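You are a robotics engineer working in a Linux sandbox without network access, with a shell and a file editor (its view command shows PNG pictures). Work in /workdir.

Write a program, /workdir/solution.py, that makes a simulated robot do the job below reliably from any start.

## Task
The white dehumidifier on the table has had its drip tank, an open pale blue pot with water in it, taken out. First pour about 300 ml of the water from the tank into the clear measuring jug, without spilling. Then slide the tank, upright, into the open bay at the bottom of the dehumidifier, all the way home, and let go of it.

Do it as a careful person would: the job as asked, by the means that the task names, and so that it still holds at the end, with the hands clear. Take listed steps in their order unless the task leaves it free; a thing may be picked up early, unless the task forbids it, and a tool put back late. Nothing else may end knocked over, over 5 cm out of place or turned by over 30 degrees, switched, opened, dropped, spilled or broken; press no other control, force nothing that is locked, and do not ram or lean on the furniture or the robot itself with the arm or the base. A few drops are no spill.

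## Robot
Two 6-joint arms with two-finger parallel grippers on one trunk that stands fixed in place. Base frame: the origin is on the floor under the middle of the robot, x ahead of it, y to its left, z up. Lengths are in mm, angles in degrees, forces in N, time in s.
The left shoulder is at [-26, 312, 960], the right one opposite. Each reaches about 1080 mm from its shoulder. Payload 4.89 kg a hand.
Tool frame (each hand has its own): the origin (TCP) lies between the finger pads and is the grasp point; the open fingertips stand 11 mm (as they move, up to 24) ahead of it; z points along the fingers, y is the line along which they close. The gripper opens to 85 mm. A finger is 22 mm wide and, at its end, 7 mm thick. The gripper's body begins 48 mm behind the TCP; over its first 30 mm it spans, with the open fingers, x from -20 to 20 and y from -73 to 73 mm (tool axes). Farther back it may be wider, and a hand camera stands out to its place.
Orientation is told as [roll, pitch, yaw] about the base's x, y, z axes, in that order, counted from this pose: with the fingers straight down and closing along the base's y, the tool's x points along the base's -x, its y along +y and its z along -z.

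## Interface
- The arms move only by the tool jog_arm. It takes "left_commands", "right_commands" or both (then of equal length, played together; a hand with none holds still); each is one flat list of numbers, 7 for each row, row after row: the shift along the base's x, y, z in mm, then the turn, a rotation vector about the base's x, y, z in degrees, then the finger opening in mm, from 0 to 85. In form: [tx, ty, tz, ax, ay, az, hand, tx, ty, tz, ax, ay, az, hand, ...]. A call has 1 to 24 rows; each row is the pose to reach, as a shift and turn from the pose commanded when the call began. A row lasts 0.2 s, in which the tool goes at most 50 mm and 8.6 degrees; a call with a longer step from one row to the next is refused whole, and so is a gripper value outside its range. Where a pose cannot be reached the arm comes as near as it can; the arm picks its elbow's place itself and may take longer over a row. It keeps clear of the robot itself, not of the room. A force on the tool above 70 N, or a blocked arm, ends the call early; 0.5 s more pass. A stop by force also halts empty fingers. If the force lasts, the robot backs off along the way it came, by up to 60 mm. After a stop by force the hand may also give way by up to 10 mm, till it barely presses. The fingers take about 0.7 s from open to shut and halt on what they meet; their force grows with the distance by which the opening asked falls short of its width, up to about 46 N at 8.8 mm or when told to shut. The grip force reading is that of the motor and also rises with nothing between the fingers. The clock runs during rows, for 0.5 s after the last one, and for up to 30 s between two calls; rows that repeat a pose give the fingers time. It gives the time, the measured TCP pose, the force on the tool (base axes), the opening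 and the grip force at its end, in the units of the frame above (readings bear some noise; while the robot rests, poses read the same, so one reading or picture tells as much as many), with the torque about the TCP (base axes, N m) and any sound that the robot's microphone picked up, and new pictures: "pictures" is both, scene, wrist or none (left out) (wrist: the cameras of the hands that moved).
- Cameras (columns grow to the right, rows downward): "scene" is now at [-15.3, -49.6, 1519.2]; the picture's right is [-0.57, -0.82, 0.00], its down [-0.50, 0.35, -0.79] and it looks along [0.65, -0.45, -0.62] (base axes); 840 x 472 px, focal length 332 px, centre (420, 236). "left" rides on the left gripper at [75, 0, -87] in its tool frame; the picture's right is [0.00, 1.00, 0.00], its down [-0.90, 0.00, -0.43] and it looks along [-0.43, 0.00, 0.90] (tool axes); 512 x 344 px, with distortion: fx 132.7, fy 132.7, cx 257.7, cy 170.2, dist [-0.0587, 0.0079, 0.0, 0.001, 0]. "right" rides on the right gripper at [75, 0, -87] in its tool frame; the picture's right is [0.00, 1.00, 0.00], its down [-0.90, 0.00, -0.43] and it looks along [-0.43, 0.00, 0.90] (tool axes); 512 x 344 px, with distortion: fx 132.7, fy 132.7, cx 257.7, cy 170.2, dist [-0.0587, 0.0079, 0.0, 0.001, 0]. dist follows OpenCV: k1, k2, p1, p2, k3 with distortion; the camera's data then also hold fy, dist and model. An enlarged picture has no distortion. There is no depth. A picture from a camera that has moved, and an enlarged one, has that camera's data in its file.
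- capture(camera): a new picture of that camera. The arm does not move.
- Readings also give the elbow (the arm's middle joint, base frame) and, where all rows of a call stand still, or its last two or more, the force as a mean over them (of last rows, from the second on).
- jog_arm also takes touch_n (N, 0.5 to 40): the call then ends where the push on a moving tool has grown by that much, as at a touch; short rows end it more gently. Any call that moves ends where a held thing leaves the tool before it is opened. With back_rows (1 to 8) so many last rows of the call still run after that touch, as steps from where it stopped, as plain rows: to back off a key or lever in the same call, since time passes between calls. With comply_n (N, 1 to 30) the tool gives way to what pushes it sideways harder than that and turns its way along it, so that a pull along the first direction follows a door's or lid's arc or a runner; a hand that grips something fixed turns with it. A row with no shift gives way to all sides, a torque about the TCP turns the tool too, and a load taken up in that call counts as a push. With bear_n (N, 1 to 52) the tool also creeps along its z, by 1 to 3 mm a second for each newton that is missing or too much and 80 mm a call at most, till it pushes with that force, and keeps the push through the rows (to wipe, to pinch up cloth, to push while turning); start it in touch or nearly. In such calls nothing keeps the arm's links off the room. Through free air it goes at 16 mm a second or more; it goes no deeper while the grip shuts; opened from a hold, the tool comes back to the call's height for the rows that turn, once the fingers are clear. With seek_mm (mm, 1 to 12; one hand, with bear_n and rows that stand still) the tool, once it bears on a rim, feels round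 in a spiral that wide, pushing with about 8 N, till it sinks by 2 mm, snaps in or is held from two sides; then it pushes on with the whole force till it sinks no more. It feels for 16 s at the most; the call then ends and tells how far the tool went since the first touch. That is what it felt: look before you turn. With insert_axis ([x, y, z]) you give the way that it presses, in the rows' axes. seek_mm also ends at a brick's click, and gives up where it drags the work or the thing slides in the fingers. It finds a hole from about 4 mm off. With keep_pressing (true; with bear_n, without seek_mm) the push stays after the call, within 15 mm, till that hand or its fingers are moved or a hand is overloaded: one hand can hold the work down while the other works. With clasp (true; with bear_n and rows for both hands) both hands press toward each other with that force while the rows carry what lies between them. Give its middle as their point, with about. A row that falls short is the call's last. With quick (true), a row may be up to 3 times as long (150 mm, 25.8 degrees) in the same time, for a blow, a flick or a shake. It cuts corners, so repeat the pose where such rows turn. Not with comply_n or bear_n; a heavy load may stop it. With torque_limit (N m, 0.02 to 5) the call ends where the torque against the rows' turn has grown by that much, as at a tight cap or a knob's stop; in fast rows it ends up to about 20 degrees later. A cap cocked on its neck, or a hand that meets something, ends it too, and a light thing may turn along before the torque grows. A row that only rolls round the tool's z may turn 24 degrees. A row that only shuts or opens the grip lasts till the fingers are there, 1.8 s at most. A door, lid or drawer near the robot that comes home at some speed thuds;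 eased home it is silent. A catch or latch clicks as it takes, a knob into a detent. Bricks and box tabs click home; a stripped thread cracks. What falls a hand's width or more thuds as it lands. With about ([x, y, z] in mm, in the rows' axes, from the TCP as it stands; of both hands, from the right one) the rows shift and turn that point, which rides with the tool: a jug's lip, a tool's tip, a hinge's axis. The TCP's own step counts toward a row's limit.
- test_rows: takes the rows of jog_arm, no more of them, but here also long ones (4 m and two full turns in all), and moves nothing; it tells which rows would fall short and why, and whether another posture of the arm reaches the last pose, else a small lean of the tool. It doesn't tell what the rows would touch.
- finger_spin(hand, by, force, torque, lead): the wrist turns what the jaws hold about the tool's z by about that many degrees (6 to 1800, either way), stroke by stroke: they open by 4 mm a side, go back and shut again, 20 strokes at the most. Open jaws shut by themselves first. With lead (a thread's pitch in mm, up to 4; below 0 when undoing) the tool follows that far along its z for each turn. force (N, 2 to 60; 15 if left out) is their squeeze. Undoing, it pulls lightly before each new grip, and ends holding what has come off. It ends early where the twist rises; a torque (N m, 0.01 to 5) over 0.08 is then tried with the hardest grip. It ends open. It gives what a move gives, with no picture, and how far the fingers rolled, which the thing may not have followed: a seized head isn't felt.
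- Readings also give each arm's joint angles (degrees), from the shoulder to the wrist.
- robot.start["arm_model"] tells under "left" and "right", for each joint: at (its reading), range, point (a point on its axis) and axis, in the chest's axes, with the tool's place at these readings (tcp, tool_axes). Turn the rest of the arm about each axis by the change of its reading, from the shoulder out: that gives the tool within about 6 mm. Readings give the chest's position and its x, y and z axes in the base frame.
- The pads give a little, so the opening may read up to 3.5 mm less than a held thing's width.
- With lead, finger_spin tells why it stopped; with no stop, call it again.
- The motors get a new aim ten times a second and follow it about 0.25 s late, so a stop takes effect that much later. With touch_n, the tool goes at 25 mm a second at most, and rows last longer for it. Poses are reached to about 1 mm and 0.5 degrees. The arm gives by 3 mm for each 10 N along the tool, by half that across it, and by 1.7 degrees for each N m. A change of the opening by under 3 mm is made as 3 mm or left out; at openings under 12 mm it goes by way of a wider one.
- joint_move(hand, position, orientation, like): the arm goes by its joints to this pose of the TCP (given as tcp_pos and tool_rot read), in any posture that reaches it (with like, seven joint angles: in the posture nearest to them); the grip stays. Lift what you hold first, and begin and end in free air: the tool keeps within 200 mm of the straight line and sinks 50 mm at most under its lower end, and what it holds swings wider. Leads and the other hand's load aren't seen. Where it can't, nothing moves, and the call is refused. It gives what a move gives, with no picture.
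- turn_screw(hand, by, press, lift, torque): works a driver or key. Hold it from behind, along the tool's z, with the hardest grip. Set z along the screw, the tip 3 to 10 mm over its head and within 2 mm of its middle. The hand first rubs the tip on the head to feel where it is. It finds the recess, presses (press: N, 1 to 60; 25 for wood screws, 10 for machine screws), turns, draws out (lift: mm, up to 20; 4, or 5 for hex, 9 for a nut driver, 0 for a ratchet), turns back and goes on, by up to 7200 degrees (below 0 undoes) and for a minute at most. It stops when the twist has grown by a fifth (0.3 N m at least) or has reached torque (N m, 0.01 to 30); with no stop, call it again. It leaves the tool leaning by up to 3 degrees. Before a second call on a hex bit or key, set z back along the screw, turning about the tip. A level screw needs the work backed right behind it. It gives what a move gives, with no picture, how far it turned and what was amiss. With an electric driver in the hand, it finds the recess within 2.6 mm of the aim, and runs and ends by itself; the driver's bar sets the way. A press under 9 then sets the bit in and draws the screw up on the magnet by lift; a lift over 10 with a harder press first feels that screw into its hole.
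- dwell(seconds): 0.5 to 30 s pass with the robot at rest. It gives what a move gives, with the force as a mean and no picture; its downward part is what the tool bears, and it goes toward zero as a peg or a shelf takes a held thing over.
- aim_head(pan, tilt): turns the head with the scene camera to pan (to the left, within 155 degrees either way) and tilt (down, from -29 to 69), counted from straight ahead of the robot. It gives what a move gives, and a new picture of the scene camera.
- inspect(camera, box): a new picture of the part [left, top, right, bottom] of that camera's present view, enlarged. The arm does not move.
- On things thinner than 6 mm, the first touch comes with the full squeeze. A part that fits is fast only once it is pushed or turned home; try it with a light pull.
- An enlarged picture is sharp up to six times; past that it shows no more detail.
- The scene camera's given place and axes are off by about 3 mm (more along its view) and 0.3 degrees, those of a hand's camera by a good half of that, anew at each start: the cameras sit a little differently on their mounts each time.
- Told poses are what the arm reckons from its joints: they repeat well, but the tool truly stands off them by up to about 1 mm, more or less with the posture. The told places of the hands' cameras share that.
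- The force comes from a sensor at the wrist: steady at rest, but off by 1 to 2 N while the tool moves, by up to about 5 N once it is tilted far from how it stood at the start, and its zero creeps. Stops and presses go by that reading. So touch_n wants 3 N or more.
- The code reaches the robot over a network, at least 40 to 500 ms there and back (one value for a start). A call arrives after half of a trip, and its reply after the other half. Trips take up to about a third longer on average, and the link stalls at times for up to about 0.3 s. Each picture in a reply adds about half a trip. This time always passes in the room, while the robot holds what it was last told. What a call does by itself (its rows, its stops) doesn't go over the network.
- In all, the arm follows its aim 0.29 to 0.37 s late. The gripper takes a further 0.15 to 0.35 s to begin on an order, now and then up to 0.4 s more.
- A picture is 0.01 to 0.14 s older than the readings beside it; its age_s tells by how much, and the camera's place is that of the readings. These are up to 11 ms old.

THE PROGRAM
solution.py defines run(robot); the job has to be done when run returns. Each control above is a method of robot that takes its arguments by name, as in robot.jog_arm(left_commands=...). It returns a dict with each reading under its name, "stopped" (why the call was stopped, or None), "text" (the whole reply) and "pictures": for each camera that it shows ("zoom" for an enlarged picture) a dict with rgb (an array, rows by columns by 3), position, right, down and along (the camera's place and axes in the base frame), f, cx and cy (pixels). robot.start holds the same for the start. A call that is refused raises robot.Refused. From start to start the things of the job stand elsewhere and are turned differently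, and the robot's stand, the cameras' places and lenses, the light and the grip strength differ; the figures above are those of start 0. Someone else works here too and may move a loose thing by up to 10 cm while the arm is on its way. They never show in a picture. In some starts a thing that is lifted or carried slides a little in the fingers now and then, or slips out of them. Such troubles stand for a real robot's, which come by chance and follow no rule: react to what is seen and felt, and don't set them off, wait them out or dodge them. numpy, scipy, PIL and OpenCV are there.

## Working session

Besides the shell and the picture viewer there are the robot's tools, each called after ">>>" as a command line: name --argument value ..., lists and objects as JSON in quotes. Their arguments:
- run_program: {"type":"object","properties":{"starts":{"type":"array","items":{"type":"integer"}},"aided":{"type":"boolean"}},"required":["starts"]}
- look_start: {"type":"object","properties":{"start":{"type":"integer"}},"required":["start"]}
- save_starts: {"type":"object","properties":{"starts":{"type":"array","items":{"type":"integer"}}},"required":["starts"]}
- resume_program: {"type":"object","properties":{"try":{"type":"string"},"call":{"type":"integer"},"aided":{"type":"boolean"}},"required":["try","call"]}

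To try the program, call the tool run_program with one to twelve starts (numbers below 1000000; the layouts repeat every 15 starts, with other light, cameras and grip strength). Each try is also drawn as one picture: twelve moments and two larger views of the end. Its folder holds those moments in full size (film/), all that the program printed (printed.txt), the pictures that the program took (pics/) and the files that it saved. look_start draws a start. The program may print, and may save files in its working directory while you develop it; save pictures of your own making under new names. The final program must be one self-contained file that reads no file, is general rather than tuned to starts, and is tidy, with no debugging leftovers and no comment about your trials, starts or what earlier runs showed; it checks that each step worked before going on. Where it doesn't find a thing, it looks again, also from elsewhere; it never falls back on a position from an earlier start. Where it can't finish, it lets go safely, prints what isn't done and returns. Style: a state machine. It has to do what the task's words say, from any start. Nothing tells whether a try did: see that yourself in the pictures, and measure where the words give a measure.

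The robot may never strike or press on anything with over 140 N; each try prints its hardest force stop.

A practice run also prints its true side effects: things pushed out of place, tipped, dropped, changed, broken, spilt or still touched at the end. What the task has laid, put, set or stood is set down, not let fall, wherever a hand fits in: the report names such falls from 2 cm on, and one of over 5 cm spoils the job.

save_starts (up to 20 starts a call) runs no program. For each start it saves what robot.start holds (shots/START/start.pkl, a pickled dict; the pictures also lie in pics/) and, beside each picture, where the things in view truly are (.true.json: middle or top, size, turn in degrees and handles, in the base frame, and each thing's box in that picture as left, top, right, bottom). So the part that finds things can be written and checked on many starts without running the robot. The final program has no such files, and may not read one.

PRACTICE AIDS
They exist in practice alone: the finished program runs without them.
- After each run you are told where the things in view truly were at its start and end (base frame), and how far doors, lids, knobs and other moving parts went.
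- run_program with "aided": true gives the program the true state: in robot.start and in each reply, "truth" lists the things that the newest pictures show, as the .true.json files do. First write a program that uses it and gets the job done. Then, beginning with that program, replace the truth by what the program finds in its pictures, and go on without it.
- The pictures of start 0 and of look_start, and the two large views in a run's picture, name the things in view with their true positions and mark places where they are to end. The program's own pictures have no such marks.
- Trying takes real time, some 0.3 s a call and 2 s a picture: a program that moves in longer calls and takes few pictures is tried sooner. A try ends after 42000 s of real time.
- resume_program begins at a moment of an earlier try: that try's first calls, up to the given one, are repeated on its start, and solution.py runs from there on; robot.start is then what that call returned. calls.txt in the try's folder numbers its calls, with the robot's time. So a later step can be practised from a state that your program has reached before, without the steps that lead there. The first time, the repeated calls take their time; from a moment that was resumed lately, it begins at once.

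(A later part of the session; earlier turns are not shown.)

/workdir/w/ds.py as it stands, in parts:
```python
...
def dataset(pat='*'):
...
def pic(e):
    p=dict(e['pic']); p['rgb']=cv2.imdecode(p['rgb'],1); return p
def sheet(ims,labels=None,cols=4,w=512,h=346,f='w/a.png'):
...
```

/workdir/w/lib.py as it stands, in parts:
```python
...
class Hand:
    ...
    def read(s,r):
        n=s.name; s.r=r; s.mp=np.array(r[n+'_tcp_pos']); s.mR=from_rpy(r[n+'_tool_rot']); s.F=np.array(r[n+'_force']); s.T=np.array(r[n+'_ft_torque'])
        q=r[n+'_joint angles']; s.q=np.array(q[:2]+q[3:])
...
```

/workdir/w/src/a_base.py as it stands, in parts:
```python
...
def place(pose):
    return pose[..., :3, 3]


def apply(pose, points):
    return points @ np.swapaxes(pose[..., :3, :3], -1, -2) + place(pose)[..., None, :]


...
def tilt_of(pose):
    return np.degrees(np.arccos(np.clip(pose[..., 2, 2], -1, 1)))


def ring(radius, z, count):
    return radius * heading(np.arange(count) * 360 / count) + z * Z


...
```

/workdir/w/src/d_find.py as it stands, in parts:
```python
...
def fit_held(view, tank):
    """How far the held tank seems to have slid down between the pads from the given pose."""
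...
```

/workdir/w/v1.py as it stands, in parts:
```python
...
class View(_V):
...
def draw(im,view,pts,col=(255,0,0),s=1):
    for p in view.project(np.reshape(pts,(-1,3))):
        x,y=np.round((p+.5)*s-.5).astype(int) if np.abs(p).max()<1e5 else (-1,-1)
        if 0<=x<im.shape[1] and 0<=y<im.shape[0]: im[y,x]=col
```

```bash
cd /workdir; cat w/src/e_job.py
```

```text
# ----------------------------------------------------------------------------------- the job

SURVEY_JOINTS = np.array([[pan, -22.0, 65.0, 75.0, 90.0, 0.0] for pan in (-40, -10, -70)])
MOST_SETBACKS, MOST_POURS = 12, 9


class Job:
    """The state machine: each state does one step, checks it and returns the next state."""

    def __init__(self, robot):
        self.robot = robot
        self.arms = [Arm(robot, "left"), Arm(robot, "right")]
        self.cameras = {arm: Camera(robot, arm) for arm in self.arms}
        self.room = Room(self.arms)
        self.arm = None         # the arm that does the work
        self.hold = None        # the tool's pose in the tank's frame while it holds the tank
        self.seat = None        # how far down the tank seemed to sit in the pads when it was lifted
        self.station = None     # the tank's pose for weighing it and looking at the jug
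        self.tare = None        # ml that the load at the station and the water in the jug come to
        self.aim = None         # the direction of the pour, the tank's spin and the tilt at which it first ran
        self.last_pour = None   # the tilt of a pour that has yet to be measured, and the ml in the tank before it
        self.lag = 0.0          # how much further the hand has to tilt than the tank's shape tells
        self.total = 400.0      # ml in the tank and the jug together; a low guess until the tank is weighed
        self.poured = 0.0       # ml in the jug
        self.pours = self.setbacks = 0
        self.pour_done = self.home = False

    def run(self):
        state = self.survey
        while state:
            try:
                state = state()
            except (Trouble, self.robot.Refused) as trouble:
                state = self.setback(f"{state.__name__}: {trouble}", self.put_down)
        print(f"The jug holds about {self.poured:.0f} ml.")
        if not self.pour_done:
            print(f"Not done: pouring {WANTED_ML:.0f} ml into the jug.")
        print("The tank is home in the bay." if self.home else "Not done: sliding the tank home.")

    def setback(self, reason, state):
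        """Tells of a step that did not work, and returns the state to go on with."""
        print(reason)
        self.setbacks += 1
        if self.setbacks > MOST_SETBACKS + 2:
            return None
        return state if self.setbacks <= MOST_SETBACKS else self.give_up

    # States

    def survey(self):
        """Looks over the table from high up for the tank, and for the dehumidifier beside it."""
        room = self.room
        for arm in sorted(self.arms, key=lambda arm: -abs(place(arm.pose)[1])):
            self.travel(arm, arm.forward(SURVEY_JOINTS[self.setbacks % 3])[0])
        room.bay = room.jug = None
        views = {arm: self.cameras[arm].wide() for arm in self.arms}
        rim, fit = best_of(spot_tank(view) for view in views.values())
        if fit < 0.55:
            return self.setback("The tank is not in sight.", self.survey)
        self.arm = min(self.arms, key=lambda arm: length(arm.pan - rim))
        view = self.look(rim, views[self.arm].eye)
        room.tank, fit = fit_tank([self.camera.close(rim, 160)], rim, 15, 15)
        if fit < 0.45:
            return self.setback("What looked like the tank is something else.", self.survey)
        bay, fit = best_of(spot_case([each], room.tank) for each in (view, views[self.arm]))
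        if fit < 0.38:
            return self.setback("The dehumidifier is not in sight.", self.survey)
        room.bay = bay
        return self.find_bay

    def find_bay(self):
        """Measures the dehumidifier's front from two sides."""
        room = self.room
        front = apply(room.bay, np.array([[BAY_DEPTH, 0, 230]]))[0]
        out, toward = room.bay[:3, 0], unit((self.arm.pan - front) * [1, 1, 0])
        views = [self.look(front, front + 450 * unit(way) + 170 * Z, 330)
                 for way in (out + 0.6 * toward, 0.25 * out + toward)]
        bay, fit = fit_case(views, room.bay, 15)
        if fit < 0.42:
            return self.setback("The dehumidifier is not where it seemed to be.", self.survey)
        room.bay = bay
        room.tank[2] = room.rim_height(room.tank)
        return self.find_tank if self.pour_done else self.find_jug

    def find_jug(self):
        """Looks for the jug on the table, and makes sure of it from above."""
        room, pan = self.room, self.arm.pan
        room.jug = None
        middle = np.append((room.tank + pan)[:2] / 2, room.table)
        side = np.cross(Z, unit((room.tank - pan) * [1, 1, 0]))
        views = [self.look(middle, middle + aside * side + 520 * Z) for aside in (120, -120)]
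        for rim, _ in spot_jug(views, room.tank + (JUG_HEIGHT - TANK_HEIGHT) * Z, 700, self.poured)[:4]:
            if plan_view(room, self.arm, rim, rim + 260 * Z, 120) is not None:
                view = self.look(rim, rim + 260 * Z, 140, leeway=120)
                rim, fit = spot_jug([view], rim, 110, self.poured)[0]
                if fit > (0.33 if self.pours else 0.42):
                    room.jug = rim
                    return self.find_tank
        return self.setback("The jug is not in sight.", self.find_jug)

    def find_tank(self):
        """Looks at the tank from close by; where it stands tells what is to be done with it."""
        room = self.room
        middle = room.tank - TANK_HEIGHT / 2 * Z
        eye = middle + (330 * room.bay[:3, 0] + 130 * Z if room.in_bay(room.tank) else 150 * room.bay[:3, 0] + 380 * Z)
        steps = np.arange(-240, 241, 8.0)
        rims = room.tank + vectors(*combinations(steps, steps), 0)
        rims[:, 2] = room.rim_height(rims)
        rim, fit = pick_out_tank(self.look(middle, eye, 170 if room.in_bay(room.tank) else None), rims)
        if fit < 0.4:
            return self.setback("The tank does not seem to stand where it was.", self.find_tank)
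        room.tank = rim
        if not (self.pour_done and room.in_bay(rim)):
            return self.pick
        self.home = room.in_bay_frame(rim)[0] < HOME[0] + 13
        return None if self.home else self.setback("The tank is not home yet.", self.push)

    def pick(self):
        """Pinches the tank's wall, for pouring or for the bay, lifts the tank and weighs its water."""
        arm, room = self.arm, self.room
        if self.pour_done:
            hold, pose = plan_pinch(room, arm, ENTRY_LEANS, lambda hold: plan_entry(room, arm, hold)[1])
        else:
            hold, pose = plan_pinch(room, arm, POURING_LEANS, lambda hold: pour_options(
                room, arm, hold, self.water, self.missing)[2].min())
        self.travel(arm, shift(HOVER * Z) @ pose)
        arm.grip(PINCH_OPENING)
        empty = arm.weigh(shift(HOVER * Z) @ pose, 3)
        rim, fit = fit_tank([self.camera.close(room.tank, 130)], room.tank, 8)
        if fit < 0.42 or length(rim - room.tank) > 20:
            return self.setback("The tank has been moved.", self.find_tank)
        pose, room.tank = shift(rim - room.tank) @ pose, rim
        arm.follow(shift(HOVER * Z) @ pose)
        self.hold, self.seat, self.station = hold, None, None
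        if arm.follow(pose, mm=10, touch=8):
            raise Trouble("the fingers met something on the way down")
        arm.grip(0)
        if not self.holding:
            raise Trouble("the fingers did not catch the tank's wall")
        lifted = shift(CARRY_HEIGHT * Z) @ pose
        arm.follow(lifted, mm=12)
        self.check_hold()
        if self.pour_done:
            return self.enter_bay
        water = (arm.weigh(lifted, 3) - empty - TANK_WEIGHT) * ML_PER_N
        self.check_hold()
        if self.last_pour:
            self.poured = self.total - water
        self.total, self.last_pour, self.lag = self.poured + water, None, 0.0
        return self.measure

    def measure(self):
        """From beside the jug, weighs the tank and sees where the jug stands and how much it holds."""
        arm, room = self.arm, self.room
        if self.station is None:
            self.aim = self.tare = None
            self.station = plan_glance(room, arm, self.hold, self.pour_poses([0])[0])
        self.carry_to(self.station)
        load = arm.weigh(self.station @ self.hold, 4) * ML_PER_N
        weighed = self.tare - load if self.tare is not None and self.holding else self.poured
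        sightings = spot_jug([self.camera.close(room.jug - 50 * Z, 130)], room.jug, 110, weighed)
        rim, fit = best_of((rim, fit + 0.06 * (length(rim - room.jug) < 15)) for rim, fit in sightings)
        if self.pours:
            self.take_stock(weighed, rim)
        self.tare = load + self.poured
        if self.missing < max(10, 3 * self.pours):
            self.pour_done = True
            return self.put_down
        self.check_hold()
        if self.pours == MOST_POURS:
            return self.give_up
        if length(rim - room.jug) > 15 or fit < 0.24:
            room.jug, self.station = rim, None
            return self.setback("The jug has been moved.", self.measure if fit > 0.3 else self.put_down)
        return self.pour

    def pour(self):
        """Tips the tank over the jug for three quarters of what is missing, and rights it again."""
        self.aim = self.aim or self.plan_pour()
        tilt = min(tilt_giving(self.water, 0.75 * self.missing) + self.lag, TILTS[-1])
        brink = min(tilt_keeping(self.water) + min(self.lag, 0) - 2, tilt)
        self.carry_to(self.pour_poses([0])[0])
        self.tip(0, brink - 10, 10)
        self.check_hold()
        self.last_pour, self.pours = (tilt, self.water), self.pours + 1
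        self.tip(brink - 10, brink, 6)
        self.tip(brink, tilt, POUR_PACE)
        self.arm.rest(POUR_HOLD)
        self.tip(tilt, 0, 10)
        return self.measure

    def enter_bay(self):
        """Slides the tank into the mouth of the bay, as far as the hand fits in, and lets go of it."""
        arm, room = self.arm, self.room
        entry, _ = plan_entry(room, arm, self.hold)
        self.carry_to(entry[0])
        self.check_hold()
        arm.follow(entry[1] @ self.hold, mm=12)
        if arm.follow(entry[2:] @ self.hold, mm=10, touch=8):
            if length((place(self.tank_pose) - place(entry[-1]))[:2]) > 6:
                raise Trouble("the tank met something on its way into the bay")
            arm.follow(shift(3 * room.bay[:3, 0]) @ arm.pose)
        self.stand()
        return self.push

    def push(self):
        """Pushes the tank with the open fingertips till it meets the back of the bay."""
        arm, room = self.arm, self.room
        path = plan_push(room, arm)
        arm.grip(85)
        self.travel(arm, path[0], low=True)
        arm.follow(path[1:], mm=6, touch=10)
        room.tank = apply(room.bay, HOME[None])[0]
        arm.follow(shift(110 * room.bay[:3, 0]) @ arm.pose, mm=15)
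        return self.find_tank

    def put_down(self):
        """Gets the hand free, after the pour or a setback, and goes on from a fresh look."""
        room = self.room
        if room.bay is None:
            return self.survey
        self.free_hand()
        if room.in_bay(room.tank):
            return self.find_tank
        return self.find_bay

    def give_up(self):
        if self.room.bay is not None:
            self.free_hand()
        return None

    # Steps that the states share

    @property
    def camera(self):
        return self.cameras[self.arm]

    @property
    def tank_pose(self):
        return self.arm.pose @ np.linalg.inv(self.hold)

    @property
    def water(self):
        return self.total - self.poured

    @property
    def missing(self):
        return WANTED_ML - self.poured

    @property
    def holding(self):
        return self.hold is not None and 1.2 < self.arm.opening < 14

    def travel(self, arm, goal, **options):
        arm.follow(plan_travel(self.room, arm, goal, **options))

    def look(self, target, eye, radius=None, leeway=160):
        """A picture of the target from near the eye's place; after each setback, from a little elsewhere."""
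        eye = eye + 50 * min(self.setbacks, 1) * heading(140.0 * self.setbacks)
        pose = plan_view(self.room, self.arm, target, eye, leeway)
        if pose is None:
            raise Trouble("found no place to look from")
        self.travel(self.arm, pose)
        return self.camera.wide() if radius is None else self.camera.close(target, radius)

    def carry(self, way):
        self.arm.follow(way @ self.hold, mm=18, degrees=4.5)

    def carry_to(self, pose):
        self.carry(plan_carry(self.room, self.arm, self.hold, [pose], 0)[1])

    def check_hold(self):
        if not self.holding:
            raise Trouble("the tank is no longer in the hand")
        slide = fit_held(self.camera.wide(), self.tank_pose)
        self.seat = min(slide, 5.0) if self.seat is None else self.seat
        if slide > self.seat + 10:
            self.hold = shift((slide - self.seat) * Z) @ self.hold
            raise Trouble("the tank has slid in the fingers")

    def plan_pour(self):
        return plan_pour(self.room, self.arm, self.hold, self.water, self.missing)

    def pour_poses(self, tilts):
        return pouring(self.room.jug, *(self.aim or self.plan_pour()), tilts)

    def tip(self, start, end, pace):
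        """Rolls the tank over the jug's edge from one tilt to another, at so many degrees a second."""
        tilts = np.linspace(start, end, 2 + int(abs(end - start) / 2))
        self.arm.follow(self.pour_poses(tilts) @ self.hold, mm=10, degrees=pace / 5)

    def take_stock(self, weighed, rim):
        """Reads the jug's level, or goes by the weight where that can't be seen, and learns from the last pour."""
        seen, fit = fit_water(self.camera.close(rim - 120 * Z, 80), rim, weighed)
        self.poured = seen if fit > 0.38 and min(seen, weighed) > 60 else weighed
        if self.last_pour:
            tilt, before = self.last_pour
            self.lag, self.last_pour = tilt - tilt_giving(before, before - self.water), None

    def stand(self):
        """Lowers the tank till it is borne, and lets go of it."""
        arm, room = self.arm, self.room
        rim, hanging = place(self.tank_pose), arm.load
        lowest = shift((room.rim_height(rim) - 30 - rim[2]) * Z) @ arm.pose
        for _ in range(4):
            arm.follow(lowest, mm=2.5, touch=6)
            if arm.load < hanging - 2 or place(arm.pose)[2] < place(lowest)[2] + 36:
                break
        self.let_go()

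    def let_go(self):
        """Opens the fingers and draws them off the tank's wall, and out of the bay if they are in it."""
        arm, room, tank = self.arm, self.room, self.tank_pose
        room.tank = np.append(place(tank)[:2], room.rim_height(place(tank)))
        rise = max(0, room.tank[2] + HOVER - PINCH_DEPTH - place(arm.pose)[2])
        way = tank @ release(self.hold) if room.in_bay(room.tank) else shift(rise * Z) @ arm.pose
        arm.grip(PINCH_OPENING)
        self.hold = None
        if arm.follow(way, mm=10, degrees=3, touch=12):
            raise Trouble("the hand caught on something as it drew off the tank")

    def free_hand(self):
        """Stands the tank on the table if it is held, from wherever a step ended."""
        arm, room = self.arm, self.room
        arm.rest(0.5)
        if self.holding:
            if tilt_of(self.tank_pose) > 4:
                self.tip(tilt_of(self.tank_pose), 0, 10)
            if length((place(self.tank_pose) - room.tank)[:2]) > 10:
                out, _, up = room.in_bay_frame(place(self.tank_pose))
                outside = shift(max(0, 180 - out) * room.bay[:3, 0]) @ arm.pose
                arm.follow([outside, shift((CARRY_HEIGHT + TANK_HEIGHT - up) * Z) @ outside], mm=10)
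                self.carry(plan_stand(room, arm, self.hold))
            self.stand()
        elif self.hold is not None:
            self.let_go()


def run(robot):
    Job(robot).run()
```

```bash
cd /workdir; cat w/src/c_view.py w/src/d_find.py
```

```text
# ------------------------------------------------------------------------------------ vision

FAINT = {"light": 0.05, "dull": 0.05, "warm": 0.04}     # steps in a channel that are hardly more than grain


class View:
    """A picture with its camera. Its channels are logs: of brightness, of that without glints, of red over blue."""

    def __init__(self, picture):
        self.eye = np.array(picture["position"], float)
        self.axes = np.stack([picture["right"], picture["down"], picture["along"]], 1)
        self.focal = np.array([picture["f"], picture.get("fy", picture["f"])])
        self.centre = np.array([picture["cx"], picture["cy"]])
        self.bend = picture.get("dist", np.zeros(5))
        logs = np.log(np.asarray(picture["rgb"], np.float32) + 12)
        light, warm = logs.mean(2), logs[..., 0] - logs[..., 2]
        self.size = np.array(light.shape[::-1], float)
        dull = cv2.morphologyEx(light, cv2.MORPH_OPEN, cv2.getStructuringElement(cv2.MORPH_ELLIPSE, (7, 7)))
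        self.channels = {"light": light, "dull": dull, "warm": warm - np.median(warm[light >= np.median(light)])}
        self.slopes = {}

    def project(self, points):
        """Pixel columns and rows of points; those behind the camera land far outside."""
        local = (points - self.eye) @ self.axes
        flat = local[..., :2] / np.maximum(local[..., 2:], 1e-3)
        k1, k2, p1, p2, _ = self.bend
        if k1:
            x, y = np.clip(flat[..., 0], -9, 9), np.clip(flat[..., 1], -9, 9)
            r2 = x * x + y * y
            scale = 1 + k1 * r2 + k2 * r2 * r2
            flat = vectors(x * scale + 2 * p1 * x * y + p2 * (r2 + 2 * x * x),
                           y * scale + 2 * p2 * x * y + p1 * (r2 + 2 * y * y))
        return flat * self.focal + self.centre - 0.5

    @staticmethod
    def sample(image, pixels):
        pixels = np.clip(pixels, -9, 9999).astype(np.float32)
        return cv2.remap(image, pixels, None, cv2.INTER_LINEAR)

    def values(self, channel, points):
        return self.sample(self.channels[channel], self.project(points))

    def steps(self, channel, blur, lines):
        """For each stroke of each line, how clearly the channel rises from its left to its right: -1 to 1."""
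        if (channel, blur) not in self.slopes:
            smooth = cv2.GaussianBlur(self.channels[channel], (0, 0), blur)
            slope = np.dstack(np.gradient(smooth)[::-1]) * np.float32(2.5 * blur)
            strongest = cv2.dilate(length(slope), np.ones((2 * int(blur + 1.5) + 1,) * 2))
            self.slopes[channel, blur] = slope / (strongest[..., None] + FAINT[channel])
        pixels = self.project(lines)
        way = unit(np.diff(pixels, axis=-2))
        slope = self.sample(self.slopes[channel, blur], (pixels[:, 1:] + pixels[:, :-1]) / 2)
        return way[..., 0] * slope[..., 1] - way[..., 1] * slope[..., 0]

    def blur_for(self, mm, target):
        """The blur, in pixels, that spreads an edge at the target by about this much."""
        pixels = mm * self.focal[0] / length(target - self.eye)
        return max(1.0, round(float(pixels) * 2) / 2)


class Camera:
    """The camera on one hand."""

    def __init__(self, robot, arm):
        self.robot, self.arm = robot, arm
        self.first, self.first_pose = View(robot.start["pictures"][arm.name]), arm.pose

    def wide(self):
        return View(self.robot.capture(camera=self.arm.name)["pictures"][self.arm.name])

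    def close(self, target, radius):
        """An enlarged picture of the ball of that radius round the target; a wide one if that is as good."""
        first, size = self.first, self.first.size
        target = apply(self.first_pose @ np.linalg.inv(self.arm.pose), np.array([target]))[0]
        pixels = first.project(target + radius * np.vstack([np.eye(3), -np.eye(3)]) @ first.axes.T)
        low, high = np.clip(pixels.min(0), 0, size), np.clip(pixels.max(0), 0, size)
        share = max(np.max((high - low) / size), 1 / 6)
        if share > 0.75:
            return self.wide()
        corner = np.clip((low + high - share * size) / 2, 0, size - share * size)
        box = [int(round(v)) for v in np.append(corner, corner + share * size)]
        return View(self.robot.inspect(camera=self.arm.name, box=box)["pictures"]["zoom"])


def scan(score, trials):
    return np.concatenate([score(part) for part in np.array_split(trials, 1 + len(trials) // 2000)])


def peaks(trials, scores, apart, count):
    """The best trials that lie so far apart from each other."""
    found = []
    while len(found) < count and len(trials):
        found.append(trials[np.argmax(scores)])
        far = length((trials - found[-1])[:, :3]) > apart
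        trials, scores = trials[far], scores[far]
    return found


def best_of(fits):
    """The best of some pairs of a place and how well it fits."""
    return max(fits, key=lambda fit: fit[1], default=(None, 0.0))


def climb(score, start, spread, rounds=9):
    """The parameters near start that score best, found by a cloud of trials that closes in on them."""
    random = np.random.default_rng(0)
    mean, cloud = np.array(start, float), np.diag(np.array(spread, float))
    for _ in range(rounds):
        trials = mean + random.normal(size=(160, len(cloud))) @ cloud
        best = trials[np.argsort(-score(trials))[:20]]
        mean, cloud = best.mean(0), (best - mean) / np.sqrt(len(best))
    return mean


def match(view, blur, parts):
    """The share of an outline that the picture bears out. A part is a channel, a weight and lines."""
    found = total = 0.0
    for channel, weight, lines in parts:
        strokes = length(np.diff(lines, axis=-2)) * abs(weight)
        steps = view.steps(channel, blur, lines)
        found = found + (strokes * (steps if weight > 0 else np.abs(steps))).sum(-1)
        total = total + strokes.sum(-1)
    return found / total


def vessel_lines(poses, eye, rim, foot, height):
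    """The outline of a round open vessel, anticlockwise as the eye sees it, and the near edge of its rim."""
    eye = apply(np.linalg.inv(poses), eye[None])[:, 0]
    facing = np.degrees(np.arccos(np.clip((rim + eye[:, 2] * (rim - foot) / height) / length(eye[:, :2]), -1, 1)))
    middle, facing = bearing(eye)[:, None], facing[:, None]
    side, across = np.linspace(0, 1, 9)[1:], np.linspace(-1, 1, 13)
    angles = np.hstack([180 + (180 - facing) * np.linspace(-1, 1, 33),
                        facing * np.hstack([-np.ones(8), across[1:], np.ones(8)])])
    down = np.hstack([np.zeros(33), side, np.ones(12), 1 - side]) * (facing > 0)
    outline = heading(middle + angles) * (rim + down * (foot - rim))[..., None] - height * down[..., None] * Z
    return apply(poses, outline), apply(poses, heading(middle + facing * across) * rim)


def tank_match(views, poses, mm):
    scores = []
    for view in views:
        outline, near = vessel_lines(poses, view.eye, TANK_RIM, TANK_FOOT, TANK_HEIGHT)
        blur = view.blur_for(mm, np.median(place(poses), 0))
        scores.append(match(view, blur, [("warm", 1, outline), ("light", -0.3, near)]))
    return np.mean(scores, 0)


def is_pale_blue(view, rims):
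    probes = np.vstack([ring(40, -25, 4), ring(40, -125, 4)])
    blue = -view.values("warm", rims[:, None] + probes)
    return np.mean((blue > 0.12) & (blue < 0.58), 1) > 0.8


def spot_tank(view):
    """The likeliest place within reach of something with the tank's colour and shape, and how well it fits."""
    rims = vectors(*combinations(np.arange(-200, 1300, 16.0), np.arange(-1400, 1400, 16.0), np.arange(800, 1250, 30.0)))
    rims = rims[scan(lambda part: view.values("warm", part[:, None] - 70 * Z)[:, 0], rims) < -0.12]
    rims = rims[scan(lambda part: is_pale_blue(view, part), rims)] if len(rims) else rims
    if not len(rims):
        return None, 0.0
    scores = scan(lambda part: tank_match([view], shift(part), 0), rims)
    return best_of(fit_tank([view], rim, 15, 15) for rim in peaks(rims, scores, 150, 3))


def pick_out_tank(view, rims):
    """The tank's rim near the best of the given places, at that place's height, and how well it fits."""
    scores = scan(lambda part: tank_match([view], shift(part), 4), rims)
    return best_of(fit_tank([view], rim, 6) for rim in peaks(rims, scores, 40, 3))


def fit_tank(views, rim, doubt, rise=0.0):
    """The rim of the upright tank near the given place, and how well it fits; rise is the doubt in height."""
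    spread = np.array([doubt, doubt, rise])
    for mm in (doubt / 3, 1):
        rim = climb(lambda trials: tank_match(views, shift(trials), mm), rim, spread)
        spread = spread / 3
    return rim, tank_match(views, shift(rim[None]), 2.5)[0]


def circle_on_front(out, aside, up, radius):
    angles = np.linspace(0, 2 * np.pi, 21)
    return vectors(out, aside + radius * np.cos(angles), up + radius * np.sin(angles))


def line_on_front(out, *corners):
    pieces = [np.linspace(a, b, 2 + int(length(np.subtract(a, b)) / 25)) for a, b in zip(corners, corners[1:])]
    points = np.vstack([pieces[0]] + [piece[1:] for piece in pieces[1:]])
    return vectors(out, *points.T)


# Edges on the dehumidifier's front, each with its weight and with its darker side on the left.
CASE_EDGES = [
    (1.2, circle_on_front(97.5, -70, 390, 70.5)),                                           # fan grille
    (2.0, line_on_front(85, (59, 440), (120, 440), (120, 471), (59, 471), (59, 440))),      # display
    (1.0, circle_on_front(94, 90, 363, 18)),                                                # dial
    (1.0, line_on_front(84, (150, 247), (-150, 247))),                                      # bay's ceiling
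    (0.7, line_on_front(80, (160, 12), (-160, 12))),                                        # foot
] + [(-0.6, line_on_front(84, (aside, 245), (aside, 40))) for aside in (-168, -156, 156, 168)]    # bay's walls


def standing(trials):
    """Upright poses from rows of x, y, z and yaw."""
    return shift(trials[..., :3]) @ turn(Z, trials[..., 3])


def case_match(views, poses, mm, edges=CASE_EDGES):
    parts = [("light", weight, apply(poses, line)) for weight, line in edges]
    middle = np.median(place(poses), 0) + 250 * Z
    return np.mean([match(view, view.blur_for(mm, middle), parts) for view in views], 0)


def spot_case(views, tank):
    """The likeliest pose of the bay, on the same table as the tank, and how well it fits."""
    steps = np.arange(-800, 800, 14.0)
    x, y = combinations(tank[0] + steps, tank[1] + steps)
    grilles = vectors(x, y, tank[2] - TANK_HEIGHT + 390)
    darkness = np.max([np.median(view.channels["light"]) - view.values("light", grilles[:, None] + 25 * np.outer(
        np.linspace(-2, 2, 9), Z)).mean(1) for view in views], 0)
    grilles = grilles[darkness > 0]
    index, yaw = combinations(np.arange(len(grilles)), np.arange(-78, 79, 6.0))
    yaw = yaw + bearing(views[0].eye - grilles[index])
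    trials = np.column_stack([place(shift(grilles[index]) @ turn(Z, yaw) @ shift([-97.5, 70, -390])), yaw])
    scores = scan(lambda part: case_match(views, standing(part), 9, CASE_EDGES[:1]), trials)
    trials = trials[np.argsort(-scores)[:8000]]
    scores = scan(lambda part: case_match(views, standing(part), 7), trials)
    return best_of(fit_case(views, standing(trial), 12) for trial in peaks(trials, scores, 25, 6))


def fit_case(views, bay, doubt):
    """The pose of the bay near the given one, and how well it fits."""
    state, spread = np.append(place(bay), bearing(bay[:3, 0])), doubt * np.array([1, 1, 0.6, 0.3])
    for mm in (doubt / 2, 1.5):
        state = climb(lambda trials: case_match(views, standing(trials), mm), state, spread)
        spread = spread / 3
    return standing(state), case_match(views, standing(state[None]), 2)[0]


def jug_volume(depth):
    """How much (ml) the jug holds with the water this deep."""
    return np.pi * depth * (JUG_BORE + JUG_FLARE * depth / 2) ** 2 / 1000


def water_depth(ml):
    depths = np.arange(JUG_HEIGHT)
    return np.interp(ml, jug_volume(depths), depths)


def water_match(view, floors, depth, mm):
    """Water is dark and blue. Its edges are the far and near ones of its surface, and the near one of its foot."""
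    def arc(start, end, height):
        around = heading(bearing(view.eye - floors)[:, None] + np.arange(start, end + 1, 5))
        height = np.reshape(height, (-1, 1, 1))
        return floors[:, None] + around * (JUG_BORE + JUG_FLARE * height) + height * Z

    far, near, foot = arc(75, 285, depth), arc(-60, 60, depth), arc(-70, 70, 0)
    parts = [("dull", 1, far), ("warm", 0.5, far), ("dull", -1.5, near), ("warm", 1, foot), ("dull", 1, foot)]
    return match(view, view.blur_for(mm, np.median(floors, 0)), parts)


def jug_match(views, rims, mm, ml):
    """The jug is clear, but what lies behind its wall looks darker, and darker still behind two walls."""
    scores = []
    for view in views:
        outline, near = vessel_lines(shift(rims), view.eye, JUG_RIM, JUG_FOOT, JUG_HEIGHT)
        blur = view.blur_for(mm, np.median(rims, 0))
        scores.append(match(view, blur, [("light", 1, outline), ("light", -0.5, near)]))
        if ml > 60:
            scores.append(water_match(view, rims - JUG_DEPTH * Z, water_depth(ml), max(mm, 2.5)))
    return np.mean(scores, 0)


def spot_jug(views, around, reach, ml):
    """The likeliest places of the jug's rim within reach of a place at that height, likeliest first."""
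    steps = np.arange(-reach, reach + 1, 5.0)
    rims = around + vectors(*combinations(steps, steps), 0)
    scores = scan(lambda part: jug_match(views, part, 3, ml), rims)
    return sorted((fit_jug(views, rim, ml) for rim in peaks(rims, scores, 30, 5)), key=lambda found: -found[1])


def fit_jug(views, rim, ml):
    """The jug's rim near the given place, and how well it fits."""
    rim = climb(lambda trials: jug_match(views, trials, 1, ml), rim, [3, 3, 0], rounds=6)
    return rim, jug_match(views, rim[None], 1.5, ml)[0]


def fit_water(view, rim, ml):
    """How much the jug seems to hold, near the amount expected, and how well that fits."""
    floor = rim - JUG_DEPTH * Z

    def score(trials, mm):
        return water_match(view, trials[:, :3], trials[:, 3], mm) - ((trials[:, 2] - floor[2]) / 30) ** 2

    fits = []
    for depth in water_depth(ml + np.arange(-80, 81, 40)):
        state, spread = np.append(floor, depth), np.array([4.0, 4, 2, 2])
        for mm in (1.5, 0.5):
            state = climb(lambda trials: score(trials, mm), state, spread)
            spread = spread / 3
        fits.append((jug_volume(state[3]), score(state[None], 1)[0]))
    return best_of(fits)


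def fit_held(view, tank):
    """How far the held tank seems to have slid down between the pads from the given pose."""
    pads = shift((TANK_RIM - 1) * X - 22 * Z)
    rim = ring(TANK_RIM - 0.5, 0, 72)[2:-1]
    column, row = (view.project(apply(tank, rim[1:])) - view.centre).T
    beside_fingers = row < 0.62 * np.maximum(0, np.abs(column) - 22)

    def score(trials, blur):
        slide, roll, yaw = trials.T
        poses = tank @ pads @ shift(-slide[:, None] * Z) @ turn(X, roll) @ turn(Z, yaw) @ np.linalg.inv(pads)
        return view.steps("warm", blur, apply(poses, rim))[:, beside_fingers].mean(1) - (slide / 70) ** 2

    state, spread = np.zeros(3), np.array([6.0, 6, 4])
    for blur in (5.0, 2.0, 1.0):
        state = climb(lambda trials: score(trials, blur), state, spread)
        spread = spread / 2.5
    return state[0]
```

```bash
cd /workdir; cat w/src/z_dev2.py; cat w/v1.py; cat w/ed.py; cat w/fake2.py
```

```text
import pickle,time
np.set_printoptions(precision=1,suppress=True,linewidth=200)
KEYS={'dehumidifier tank':'tank','measuring jug':'jug'}
class Spy:
    def __init__(s,robot):
        s.r=robot; s.start=robot.start; s.Refused=robot.Refused; s.T={}; s.n=0; s.job=None; s.tag=''; s.data=[]; s.log=[]; s.rel=None; s.weighed=None; s.take(robot.start,'start')
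    def take(s,r,name):
        s.time=r.get('time',getattr(s,'time',0)); s.text=r.get('text','')
        new={KEYS.get(t['name'],'bay' if t['name'].endswith('bay') else t['name']):t for t in r.get('truth',[])}
        held=s.job and s.job.hold is not None
        for k in ('tank','jug'):
            if k in new and k in s.T:
                d=np.array(new[k]['centre'])-s.T[k]['centre']
                if length(d)>6 and not(k=='tank' and (held or s.tag=='push')): print(f'!! c{s.n} {s.tag} t={s.time} {k} moved',d,'tilt',new[k]['tilt'])
        s.T.update({k:v for k,v in new.items() if k in('tank','jug','bay')})
        if held and 'tank' in new:
            a=s.job.arm; 'time' in r and a.read(r); P=s.job.tank_pose; rel=(np.array(new['tank']['centre'])-place(P))@P[:3,:3]+80*Z
            if s.rel is None or length(rel-s.rel)>4: print(f'~~ c{s.n} {s.tag} t={s.time}',rel,'tilt',new['tank']['tilt'],round(float(tilt_of(P))),'op',a.opening); s.rel=rel
        elif not held: s.rel=None
        extra={k:v for k,v in r.items() if not k.startswith(('left_','right_','chest','head','truth','pictures','text','time','stopped','arm_model')) and 'allow a turn' not in k and k!='taken' and 'of its own' not in k}
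        if extra or (r.get('stopped') and 'as much as was asked' not in r['stopped']): print(f'.. c{s.n} {s.tag} t={s.time}',extra,(r.get('stopped') or '')[:90])
        for cam,p in (r.get('pictures') or {}).items():
            q=dict(p); q['rgb']=cv2.imencode('.png',np.asarray(p['rgb']))[1]; j=s.job
            s.data.append(dict(tag=s.tag,cam=cam,n=s.n,pic=q,truth=dict(s.T),hold=j and j.hold,arm=j and j.arm and j.arm.name,joints=j and {a.name:(a.joints,a.opening,a.pose) for a in j.arms},room=j and (j.room.tank,j.room.jug,j.room.bay),poured=j and j.poured,weighed=s.weighed))
    def __getattr__(s,name):
        def call(**kw):
            t0=time.time(); r=getattr(s.r,name)(**kw); s.n+=1; s.log.append(f"{s.n} {s.tag} {name} t={r.get('time')} real={time.time()-t0:.1f} {r.get('stopped') and r['stopped'][:50]} {s.job.arm and r.get(s.job.arm.name+'_force')}"); s.take(r,name); return r
        return call
FITS=[]; QUIET=('survey','find_bay','find_jug','push')
def logged(name):
    f=globals()[name]
    def g(*a,**k):
        r=f(*a,**k); FITS.append((name,r)); return r
    globals()[name]=g
for n in 'fit_held fit_water'.split(): logged(n)
def qlog(name):
    f=globals()[name]; depth=[0]
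    def g(*a,**k):
        DEPTH[0]+=1
        try: r=f(*a,**k)
        finally: DEPTH[0]-=1
        if not DEPTH[0]: FITS.append((name,[q for _,q in r[:2]] if name=='spot_jug' else r[1]))
        return r
    globals()[name]=g
DEPTH=[0]
for n in 'spot_tank fit_tank pick_out_tank spot_case fit_case spot_jug'.split(): qlog(n)
class Dev(Job):
    def __init__(s,robot):
        Job.__init__(s,robot)
        for name in 'survey find_bay find_jug find_tank pick measure pour enter_bay push put_down give_up'.split(): setattr(s,name,s.traced(name))
    def traced(s,name):
        f=getattr(s,name)
        def g():
            s.robot.tag=name; FITS.clear()
            try: return f()
            except Trouble as t:
                if 'fell short' in str(t): print(s.arm.joints,s.arm.load)
                raise
            finally: s.report(name)
        g.__name__=name; return g
    def report(s,name):
        T=s.robot.T; room=s.room; out=[f'c{s.robot.n} t{s.robot.time:.0f} {name}']+[f"{n.split('_')[0][0]}{n.split('_')[-1][0]}"+'/'.join(f'{v:.2f}'.rstrip('0').lstrip('0') for v in np.ravel(r)) for n,r in FITS]
        if 'bay' in T: b=T['bay']; B=shift([b['top'][0],b['top'][1],880])@turn(Z,b['yaw']-90)
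        if name=='find_bay' and 'bay' in T and room.bay is not None: out+=['err',(place(room.bay)-place(B))@B[:3,:3],round(wrap(bearing(room.bay[:3,0])-bearing(B[:3,0])),1)]
        if name in('find_jug',) and 'jug' in T and room.jug is not None:
            c=np.array(T['jug']['centre']); h=unit((np.array(T['jug']['handles'][0])-c)*[1,1,0]); out+=['err',room.jug-(c-13.5*h+72.5*Z)]
        if name in('find_tank','enter_bay','push','put_down') and 'tank' in T and 'bay' in T:
            c=np.array(T['tank']['centre'])+80*Z; out+=['at',(c-place(B))@B[:3,:3],'err',(room.tank-c)@B[:3,:3]]
        if name in('pick','measure'): out+=[f'w{s.water:.0f} p{s.poured:.0f} lag{s.lag:.1f}']
        if name=='pick' and s.hold is not None: out+=[f'lean{np.degrees(np.arcsin(s.hold[1,2])):.0f}']
        if name=='pour' and s.last_pour: out+=[f'tilt{s.last_pour[0]:.1f}']
        line=' '.join(map(str,out)); s.robot.log.append(line)
        if name not in QUIET: print(line)
    def tip(s,start,end,pace):
        if DRY and pace<10 or DRY and start>0: start,end=min(start,s.ready),min(end,s.ready)
        elif start==0: s.ready=end
        Job.tip(s,start,end,pace)
    def take_stock(s,weighed,rim):
        if DRY: s.poured=300 if s.pours>1 else 0; s.last_pour=None
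        else: s.robot.tag='level'; s.robot.weighed=weighed; Job.take_stock(s,weighed,rim); s.robot.tag='measure'; FITS.append(('w_d',round(weighed)))
def run(robot):
    spy=Spy(robot); job=Dev(spy); spy.job=job
    try: job.run()
    finally: pickle.dump(spy.data,open('data.pkl','wb')); open('log.txt','w').write('\n'.join(spy.log))
exec(open('w/ds.py').read().split("if __name__")[0])
for f in 'a_base b_plan c_view d_find'.split(): exec(compile(open(f'w/src/{f}.py').read(),f,'exec'))
_V=View
class View(_V):
    def __init__(s,p): _V.__init__(s,p); s.rgb=np.asarray(p['rgb'])
def truths(e):
    T=e['truth']; out={}
    if 'jug' in T:
        c=np.array(T['jug']['centre']); h=unit((np.array(T['jug']['handles'][0])-c)*[1,1,0]); out['jug']=shift(c-13.5*h+72.5*Z)@turn(Z,bearing(h))
    if 'bay' in T: b=T['bay']; out['bay']=shift([b['top'][0],b['top'][1],880])@turn(Z,b['yaw']-90)
    if 'tank' in T: out['tank']=np.array(T['tank']['centre'])+80*Z
    return out
def plane(view,pose,ra,rb,s=1.):
    a,b=np.meshgrid(np.arange(ra[0],ra[1],s),np.arange(rb[1],rb[0],-s))
    uv=view.project(apply(pose,vectors(a,b,0).reshape(-1,3))).reshape(a.shape+(2,)).astype(np.float32)
    return cv2.remap(view.rgb,uv[...,0],uv[...,1],cv2.INTER_CUBIC)
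def draw(im,view,pts,col=(255,0,0),s=1):
    for p in view.project(np.reshape(pts,(-1,3))):
        x,y=np.round((p+.5)*s-.5).astype(int) if np.abs(p).max()<1e5 else (-1,-1)
        if 0<=x<im.shape[1] and 0<=y<im.shape[0]: im[y,x]=col
def sub(f,*pairs):
    f='/workdir/w/src/'+f; s=open(f).read()
    for a,b in pairs:
        assert s.count(a)>=1,(f,a)
        s=s.replace(a,b)
    open(f,'w').write(s)
def cut(f,start,end,new):
    f='/workdir/w/src/'+f; s=open(f).read(); a=s.index(start); b=s.index(end,a) if end else len(s)
    open(f,'w').write(s[:a]+new+s[b:])
"""kinematic stand-in with perfect vision, to shake out planning without the simulator"""
import sys,io,contextlib
exec(open('w/wd.py').read())
for f in 'c_view d_find e_job'.split(): exec(compile(open(f'w/src/{f}.py').read(),f,'exec'))
class Fake:
    class Refused(Exception): pass
    def __init__(s,i,seed):
        R,tank,s.jug,s.B=layout(i); s.start=R.start; s.arms={n:Arm(R,n) for n in('left','right')}; s.t=0; s.held=None; rnd=s.rnd=np.random.default_rng(seed*100+i)
        s.water=rnd.uniform(390,590); s.injug=0
        if seed:
            for _ in range(99):
                a,b=[p+heading(rnd.uniform(0,360))*rnd.uniform(0,100) for p in (tank,s.jug)]
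                l=(a-place(s.B))@s.B[:3,:3]; m=(b-place(s.B))@s.B[:3,:3]
                if length((a-b)[:2])>200 and l[0]>185 and m[1]>-240 and l[1]>-200: tank,s.jug=a,b; break
        s.tank=shift(tank); s.first=place(s.tank).copy(); s.slide=0; s.slips=seed and rnd.random()<.5; s.carried=0
    def reply(s):
        r={'time':round(s.t,1),'stopped':None}
        for n,a in s.arms.items():
            r[n+'_tcp_pos']=list(place(a.pose)); r[n+'_tool_rot']=list(Rotation.from_matrix(a.pose[:3,:3]@np.diag([-1.,1,-1])).as_euler('xyz',degrees=True))
            r[n+'_joint angles']=list(np.insert(a.inverse(a.pose)[0],2,0)); r[n+'_opening']=a.opening; r[n+'_force']=[0,0,-(1.2+s.water*.00981)*(s.held is not None and not s.borne())]
        return r
    def borne(s):
        l=(place(s.tank)-place(s.B))@s.B[:3,:3]; return tilt_of(s.tank)<5 and l[2]<(189 if l[0]<85 else 159)
    def flow(s,dt):
        e=max(0,s.water-np.interp(tilt_of(s.tank)-1.5,TILTS,KEPT)); d=e-e/(1+.0034*dt*e); s.water-=d; s.injug+=d; s.t+=dt
    def jog_arm(s,pictures=None,touch_n=None,**kw):
        (k,v),=kw.items(); a=s.arms[k.split('_')[0]]; v=np.reshape(v,(-1,7)); assert len(v)<=24; p0=a.pose.copy(); stop=None
        for row in v:
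            P=shift(place(p0)+row[:3]); P[:3,:3]=Rotation.from_rotvec(row[3:6],degrees=True).as_matrix()@p0[:3,:3]
            assert length(place(P)-place(a.pose))<50 and angle_between(P,a.pose)<8.6
            if a.inverse(P)[1]<-6: print('LIMIT',a.inverse(P)); break
            a.pose=P
            if row[6]==0 and s.held is None: s.held=np.linalg.inv(P)@s.tank; s.slide=0
            if row[6]>0 and s.held is not None: s.held=None; s.tank=shift([*place(s.tank)[:2],1070 if ((place(s.tank)-place(s.B))@s.B[:3,:3])[0]<85 else 1040])
            a.opening=3 if row[6]==0 else row[6]
            if s.held is not None:
                if s.slips and s.rnd.random()<.002: d=s.rnd.uniform(3,30); s.held=s.held@shift(-d*Z); s.slide+=d
                s.tank=P@s.held; s.carried+=.2
            s.flow(.2)
            m=(place(P)-place(s.B))@s.B[:3,:3]
            if touch_n and s.held is not None and s.borne(): stop='touch'; break
            if touch_n and a.opening==85 and m[0]<52: s.tank=s.B@shift([-14,0,190]); stop='touch'; break
        s.flow(.8); r=s.reply(); r['stopped']=stop; return r
    def dwell(s,seconds): s.flow(seconds); return s.reply()
class Camera:
    def __init__(s,robot,arm): s.arm=arm
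    def wide(s): s.eye=apply(s.arm.pose,CAMERA[None])[0]; return s
    def close(s,*a): return s.wide()
spot_tank=fit_tank=pick_out_tank=lambda *a:(place(F.tank).copy(),.7)
spot_case=fit_case=lambda *a:(F.B.copy(),.7)
spot_jug=lambda *a:[(F.jug.copy(),.6)]
fit_water=lambda *a:(F.injug,.6)
fit_held=lambda *a:F.slide
class J(Job):
    def pick(s):
        try: return Job.pick(s)
        finally: s.hold is not None and print(f'lean{np.degrees(np.arcsin(s.hold[1,2])):.0f}')
    def pour(s):
        t=F.t; r=Job.pour(s); s.pours==1 and print(f'aside{s.aim[1]+180:.0f}'); return r
if __name__=='__main__':
  for seed in map(int,sys.argv[1].split(',')):
    for i in map(int,sys.argv[2:] or range(15)):
        F=Fake(i,seed); o=io.StringIO(); t0=time.time()
        with contextlib.redirect_stdout(o): J(F).run()
        print(seed,i,f't{F.t:.0f} held{F.carried:.0f} cpu{time.time()-t0:.0f} jug{F.injug:.0f}',' '.join(l[:60] for l in o.getvalue().split('\n') if 'jug holds' not in l).replace('The tank is home in the bay.','OK')[:330],flush=True)
```

```bash
cd /workdir; cat w/ds.py; cat > w/h1.py <<'EOF'
exec(open('w/v1.py').read())
np.set_printoptions(precision=1,suppress=True,linewidth=200)
def held(pat):
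    out=[]
    for e in dataset(pat):
        if e['hold'] is None or e['cam']=='zoom' or 'tank' not in e['truth']: continue
        q,op,pose=e['joints'][e['arm']]
        if not 1.2<op<14: continue
        P=pose@np.linalg.inv(e['hold']); rel=(np.array(e['truth']['tank']['centre'])-place(P))@P[:3,:3]+80*Z
        e['P'],e['rel']=P,rel; out.append(e)
    return out
if __name__=='__main__':
    H=held('021*'); print(len(H))
    for i,e in enumerate(H):
        if -e['rel'][2]>10: print(i,e.get('file',''),e['n'],e['tag'],e['rel'],round(float(tilt_of(e['P']))),round(fit_held(View(pic(e)),e['P']),1))
EOF
python3 w/h1.py
```

```text
import pickle,glob,cv2,numpy as np,sys,time
np.set_printoptions(precision=1,suppress=True,linewidth=200)
def dataset(pat='*'):
    out={}
    for f in sorted(glob.glob(f'data/{pat}.pkl'),key=lambda f:(f.split('_')[0],int(f.split('_')[1][:-4]))):
        d=out[f[5:-4]]=pickle.load(open(f,'rb')); last=None
        for e in d:
            if 'jug' in e['truth'] and 'measuring' not in e['truth']['jug']['name']:
                e['truth'].pop('jug')
                if last: e['truth']['jug']=last
            last=e['truth'].get('jug',last)
    return out
def pic(e):
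    p=dict(e['pic']); p['rgb']=cv2.imdecode(p['rgb'],1); return p
def sheet(ims,labels=None,cols=4,w=512,h=346,f='w/a.png'):
    out=[]
    for k,a in enumerate(ims):
        s=min(w/a.shape[1],h/a.shape[0]); a=cv2.resize(np.ascontiguousarray(a),None,fx=s,fy=s,interpolation=cv2.INTER_AREA if s<1 else cv2.INTER_CUBIC)
        if a.ndim==2: a=np.dstack([a]*3)
        b=np.zeros((h,w,3),np.uint8); b[:a.shape[0],:a.shape[1]]=a[:h,:w]
        if labels: cv2.putText(b,str(labels[k]),(5,16),0,.5,(255,255,0),2)
        out.append(b)
    while len(out)%cols: out.append(np.zeros_like(out[0]))
    cv2.imwrite(f,np.vstack([np.hstack(out[i:i+cols]) for i in range(0,len(out),cols)])[...,::-1])
if __name__=='__main__':
    D=dataset(sys.argv[3] if len(sys.argv)>3 else '*'); ims=[];L=[]
    for k,d in D.items():
        es=[e for e in d if e['tag']==sys.argv[1]]
        if len(sys.argv)>2 and sys.argv[2]!='all': i=int(sys.argv[2]); es=es[i:i+1 or None]
        for e in es: ims.append(pic(e)['rgb']); L.append(f"{k} {e['n']}")
    sheet(ims,L)Traceback (most recent call last):
  File "/workdir/w/h1.py", line 13, in <module>
    H=held('021*'); print(len(H))
  File "/workdir/w/h1.py", line 6, in held
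    if e['hold'] is None or e['cam']=='zoom' or 'tank' not in e['truth']: continue
       ~^^^^^^^^
TypeError: string indices must be integers, not 'str'
```

```bash
cd /workdir; cat > w/h1.py <<'EOF'
exec(open('w/v1.py').read())
def held(pat):
    out=[]
    for k,d in dataset(pat).items():
      for e in d:
        if e['hold'] is None or e['cam']=='zoom' or 'tank' not in e['truth']: continue
        q,op,pose=e['joints'][e['arm']]
        if not 1.2<op<14: continue
        P=pose@np.linalg.inv(e['hold']); rel=(np.array(e['truth']['tank']['centre'])-place(P))@P[:3,:3]+80*Z
        e['P'],e['rel'],e['file']=P,rel,k; out.append(e)
    return out
if __name__=='__main__':
    H=held('021*'); print(len(H))
    for i,e in enumerate(H):
        if -e['rel'][2]>10: print(i,e.get('file',''),e['n'],e['tag'],e['rel'],round(float(tilt_of(e['P']))),round(fit_held(View(pic(e)),e['P']),1))
EOF
python3 w/h1.py
```

```text
143
3 021_6 71 pour [  0.1  -2.4 -13.5] 51 12.9
4 021_6 107 pick [  6.6   2.8 -53.4] 0 -2.6
5 021_6 111 pick [  7.3   2.1 -53.7] 0 -4.1
6 021_6 119 measure [  8.6   2.9 -54.5] 0 -4.0
7 021_6 124 pour [ -7.3   4.  -44.9] 52 0.6
13 021_106 61 pour [  0.5  -4.3 -12.3] 55 13.0
23 021_107 46 pour [ -0.8  -3.9 -12.6] 49 11.8
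24 021_107 59 measure [  1.   -2.5 -26.6] 0 0.9
25 021_107 64 pour [ -0.6  -4.  -25.9] 49 4.3
33 021_120 46 pour [  0.8  -1.  -13.3] 52 13.1
38 021_120 108 measure [  0.6   0.1 -15.9] 0 13.7
52 021_121 121 pour [  0.8  -4.1 -18.8] 50 20.2
53 021_121 156 pick [ -0.2   2.4 -30.1] 0 7.8
54 021_121 160 pick [  0.3   2.4 -29.9] 0 31.9
59 021_121 217 measure [  0.8   1.8 -11.8] 0 14.1
73 021_124 100 measure [  0.7   4.  -16.7] 0 15.9
83 021_126 30 pick [  1.4  -0.5 -12.7] 0 15.8
88 021_126 87 measure [  0.1  -3.8 -15.9] 0 18.2
92 021_126 133 pour [  0.8  -0.4 -18.3] 53 21.0
96 021_126 185 pour [  1.   -4.2 -11.6] 53 13.3
104 021_127 64 pour [  1.9  -4.4 -11.3] 51 13.6
```

```bash
cd /workdir; cat > w/t.py <<'EOF'
exec(open('w/h1.py').read().split("if __name__")[0])
H=held('021*'); ims=[];L=[]
for i in [0,3,4,6,7,24,25,53,52]:
    e=H[i]; v=View(pic(e)); im=v.rgb.copy()
    draw(im,v,apply(e['P'],ring(74.5,0,200)),(255,0,0))
    draw(im,v,apply(e['P'],ring(74.5,e['rel'][2],200)),(0,255,0))
    ims.append(im); L.append(f"{i} {e['rel']}")
sheet(ims,L,cols=3)
EOF
python3 w/t.py
```

```text
(no output)
```

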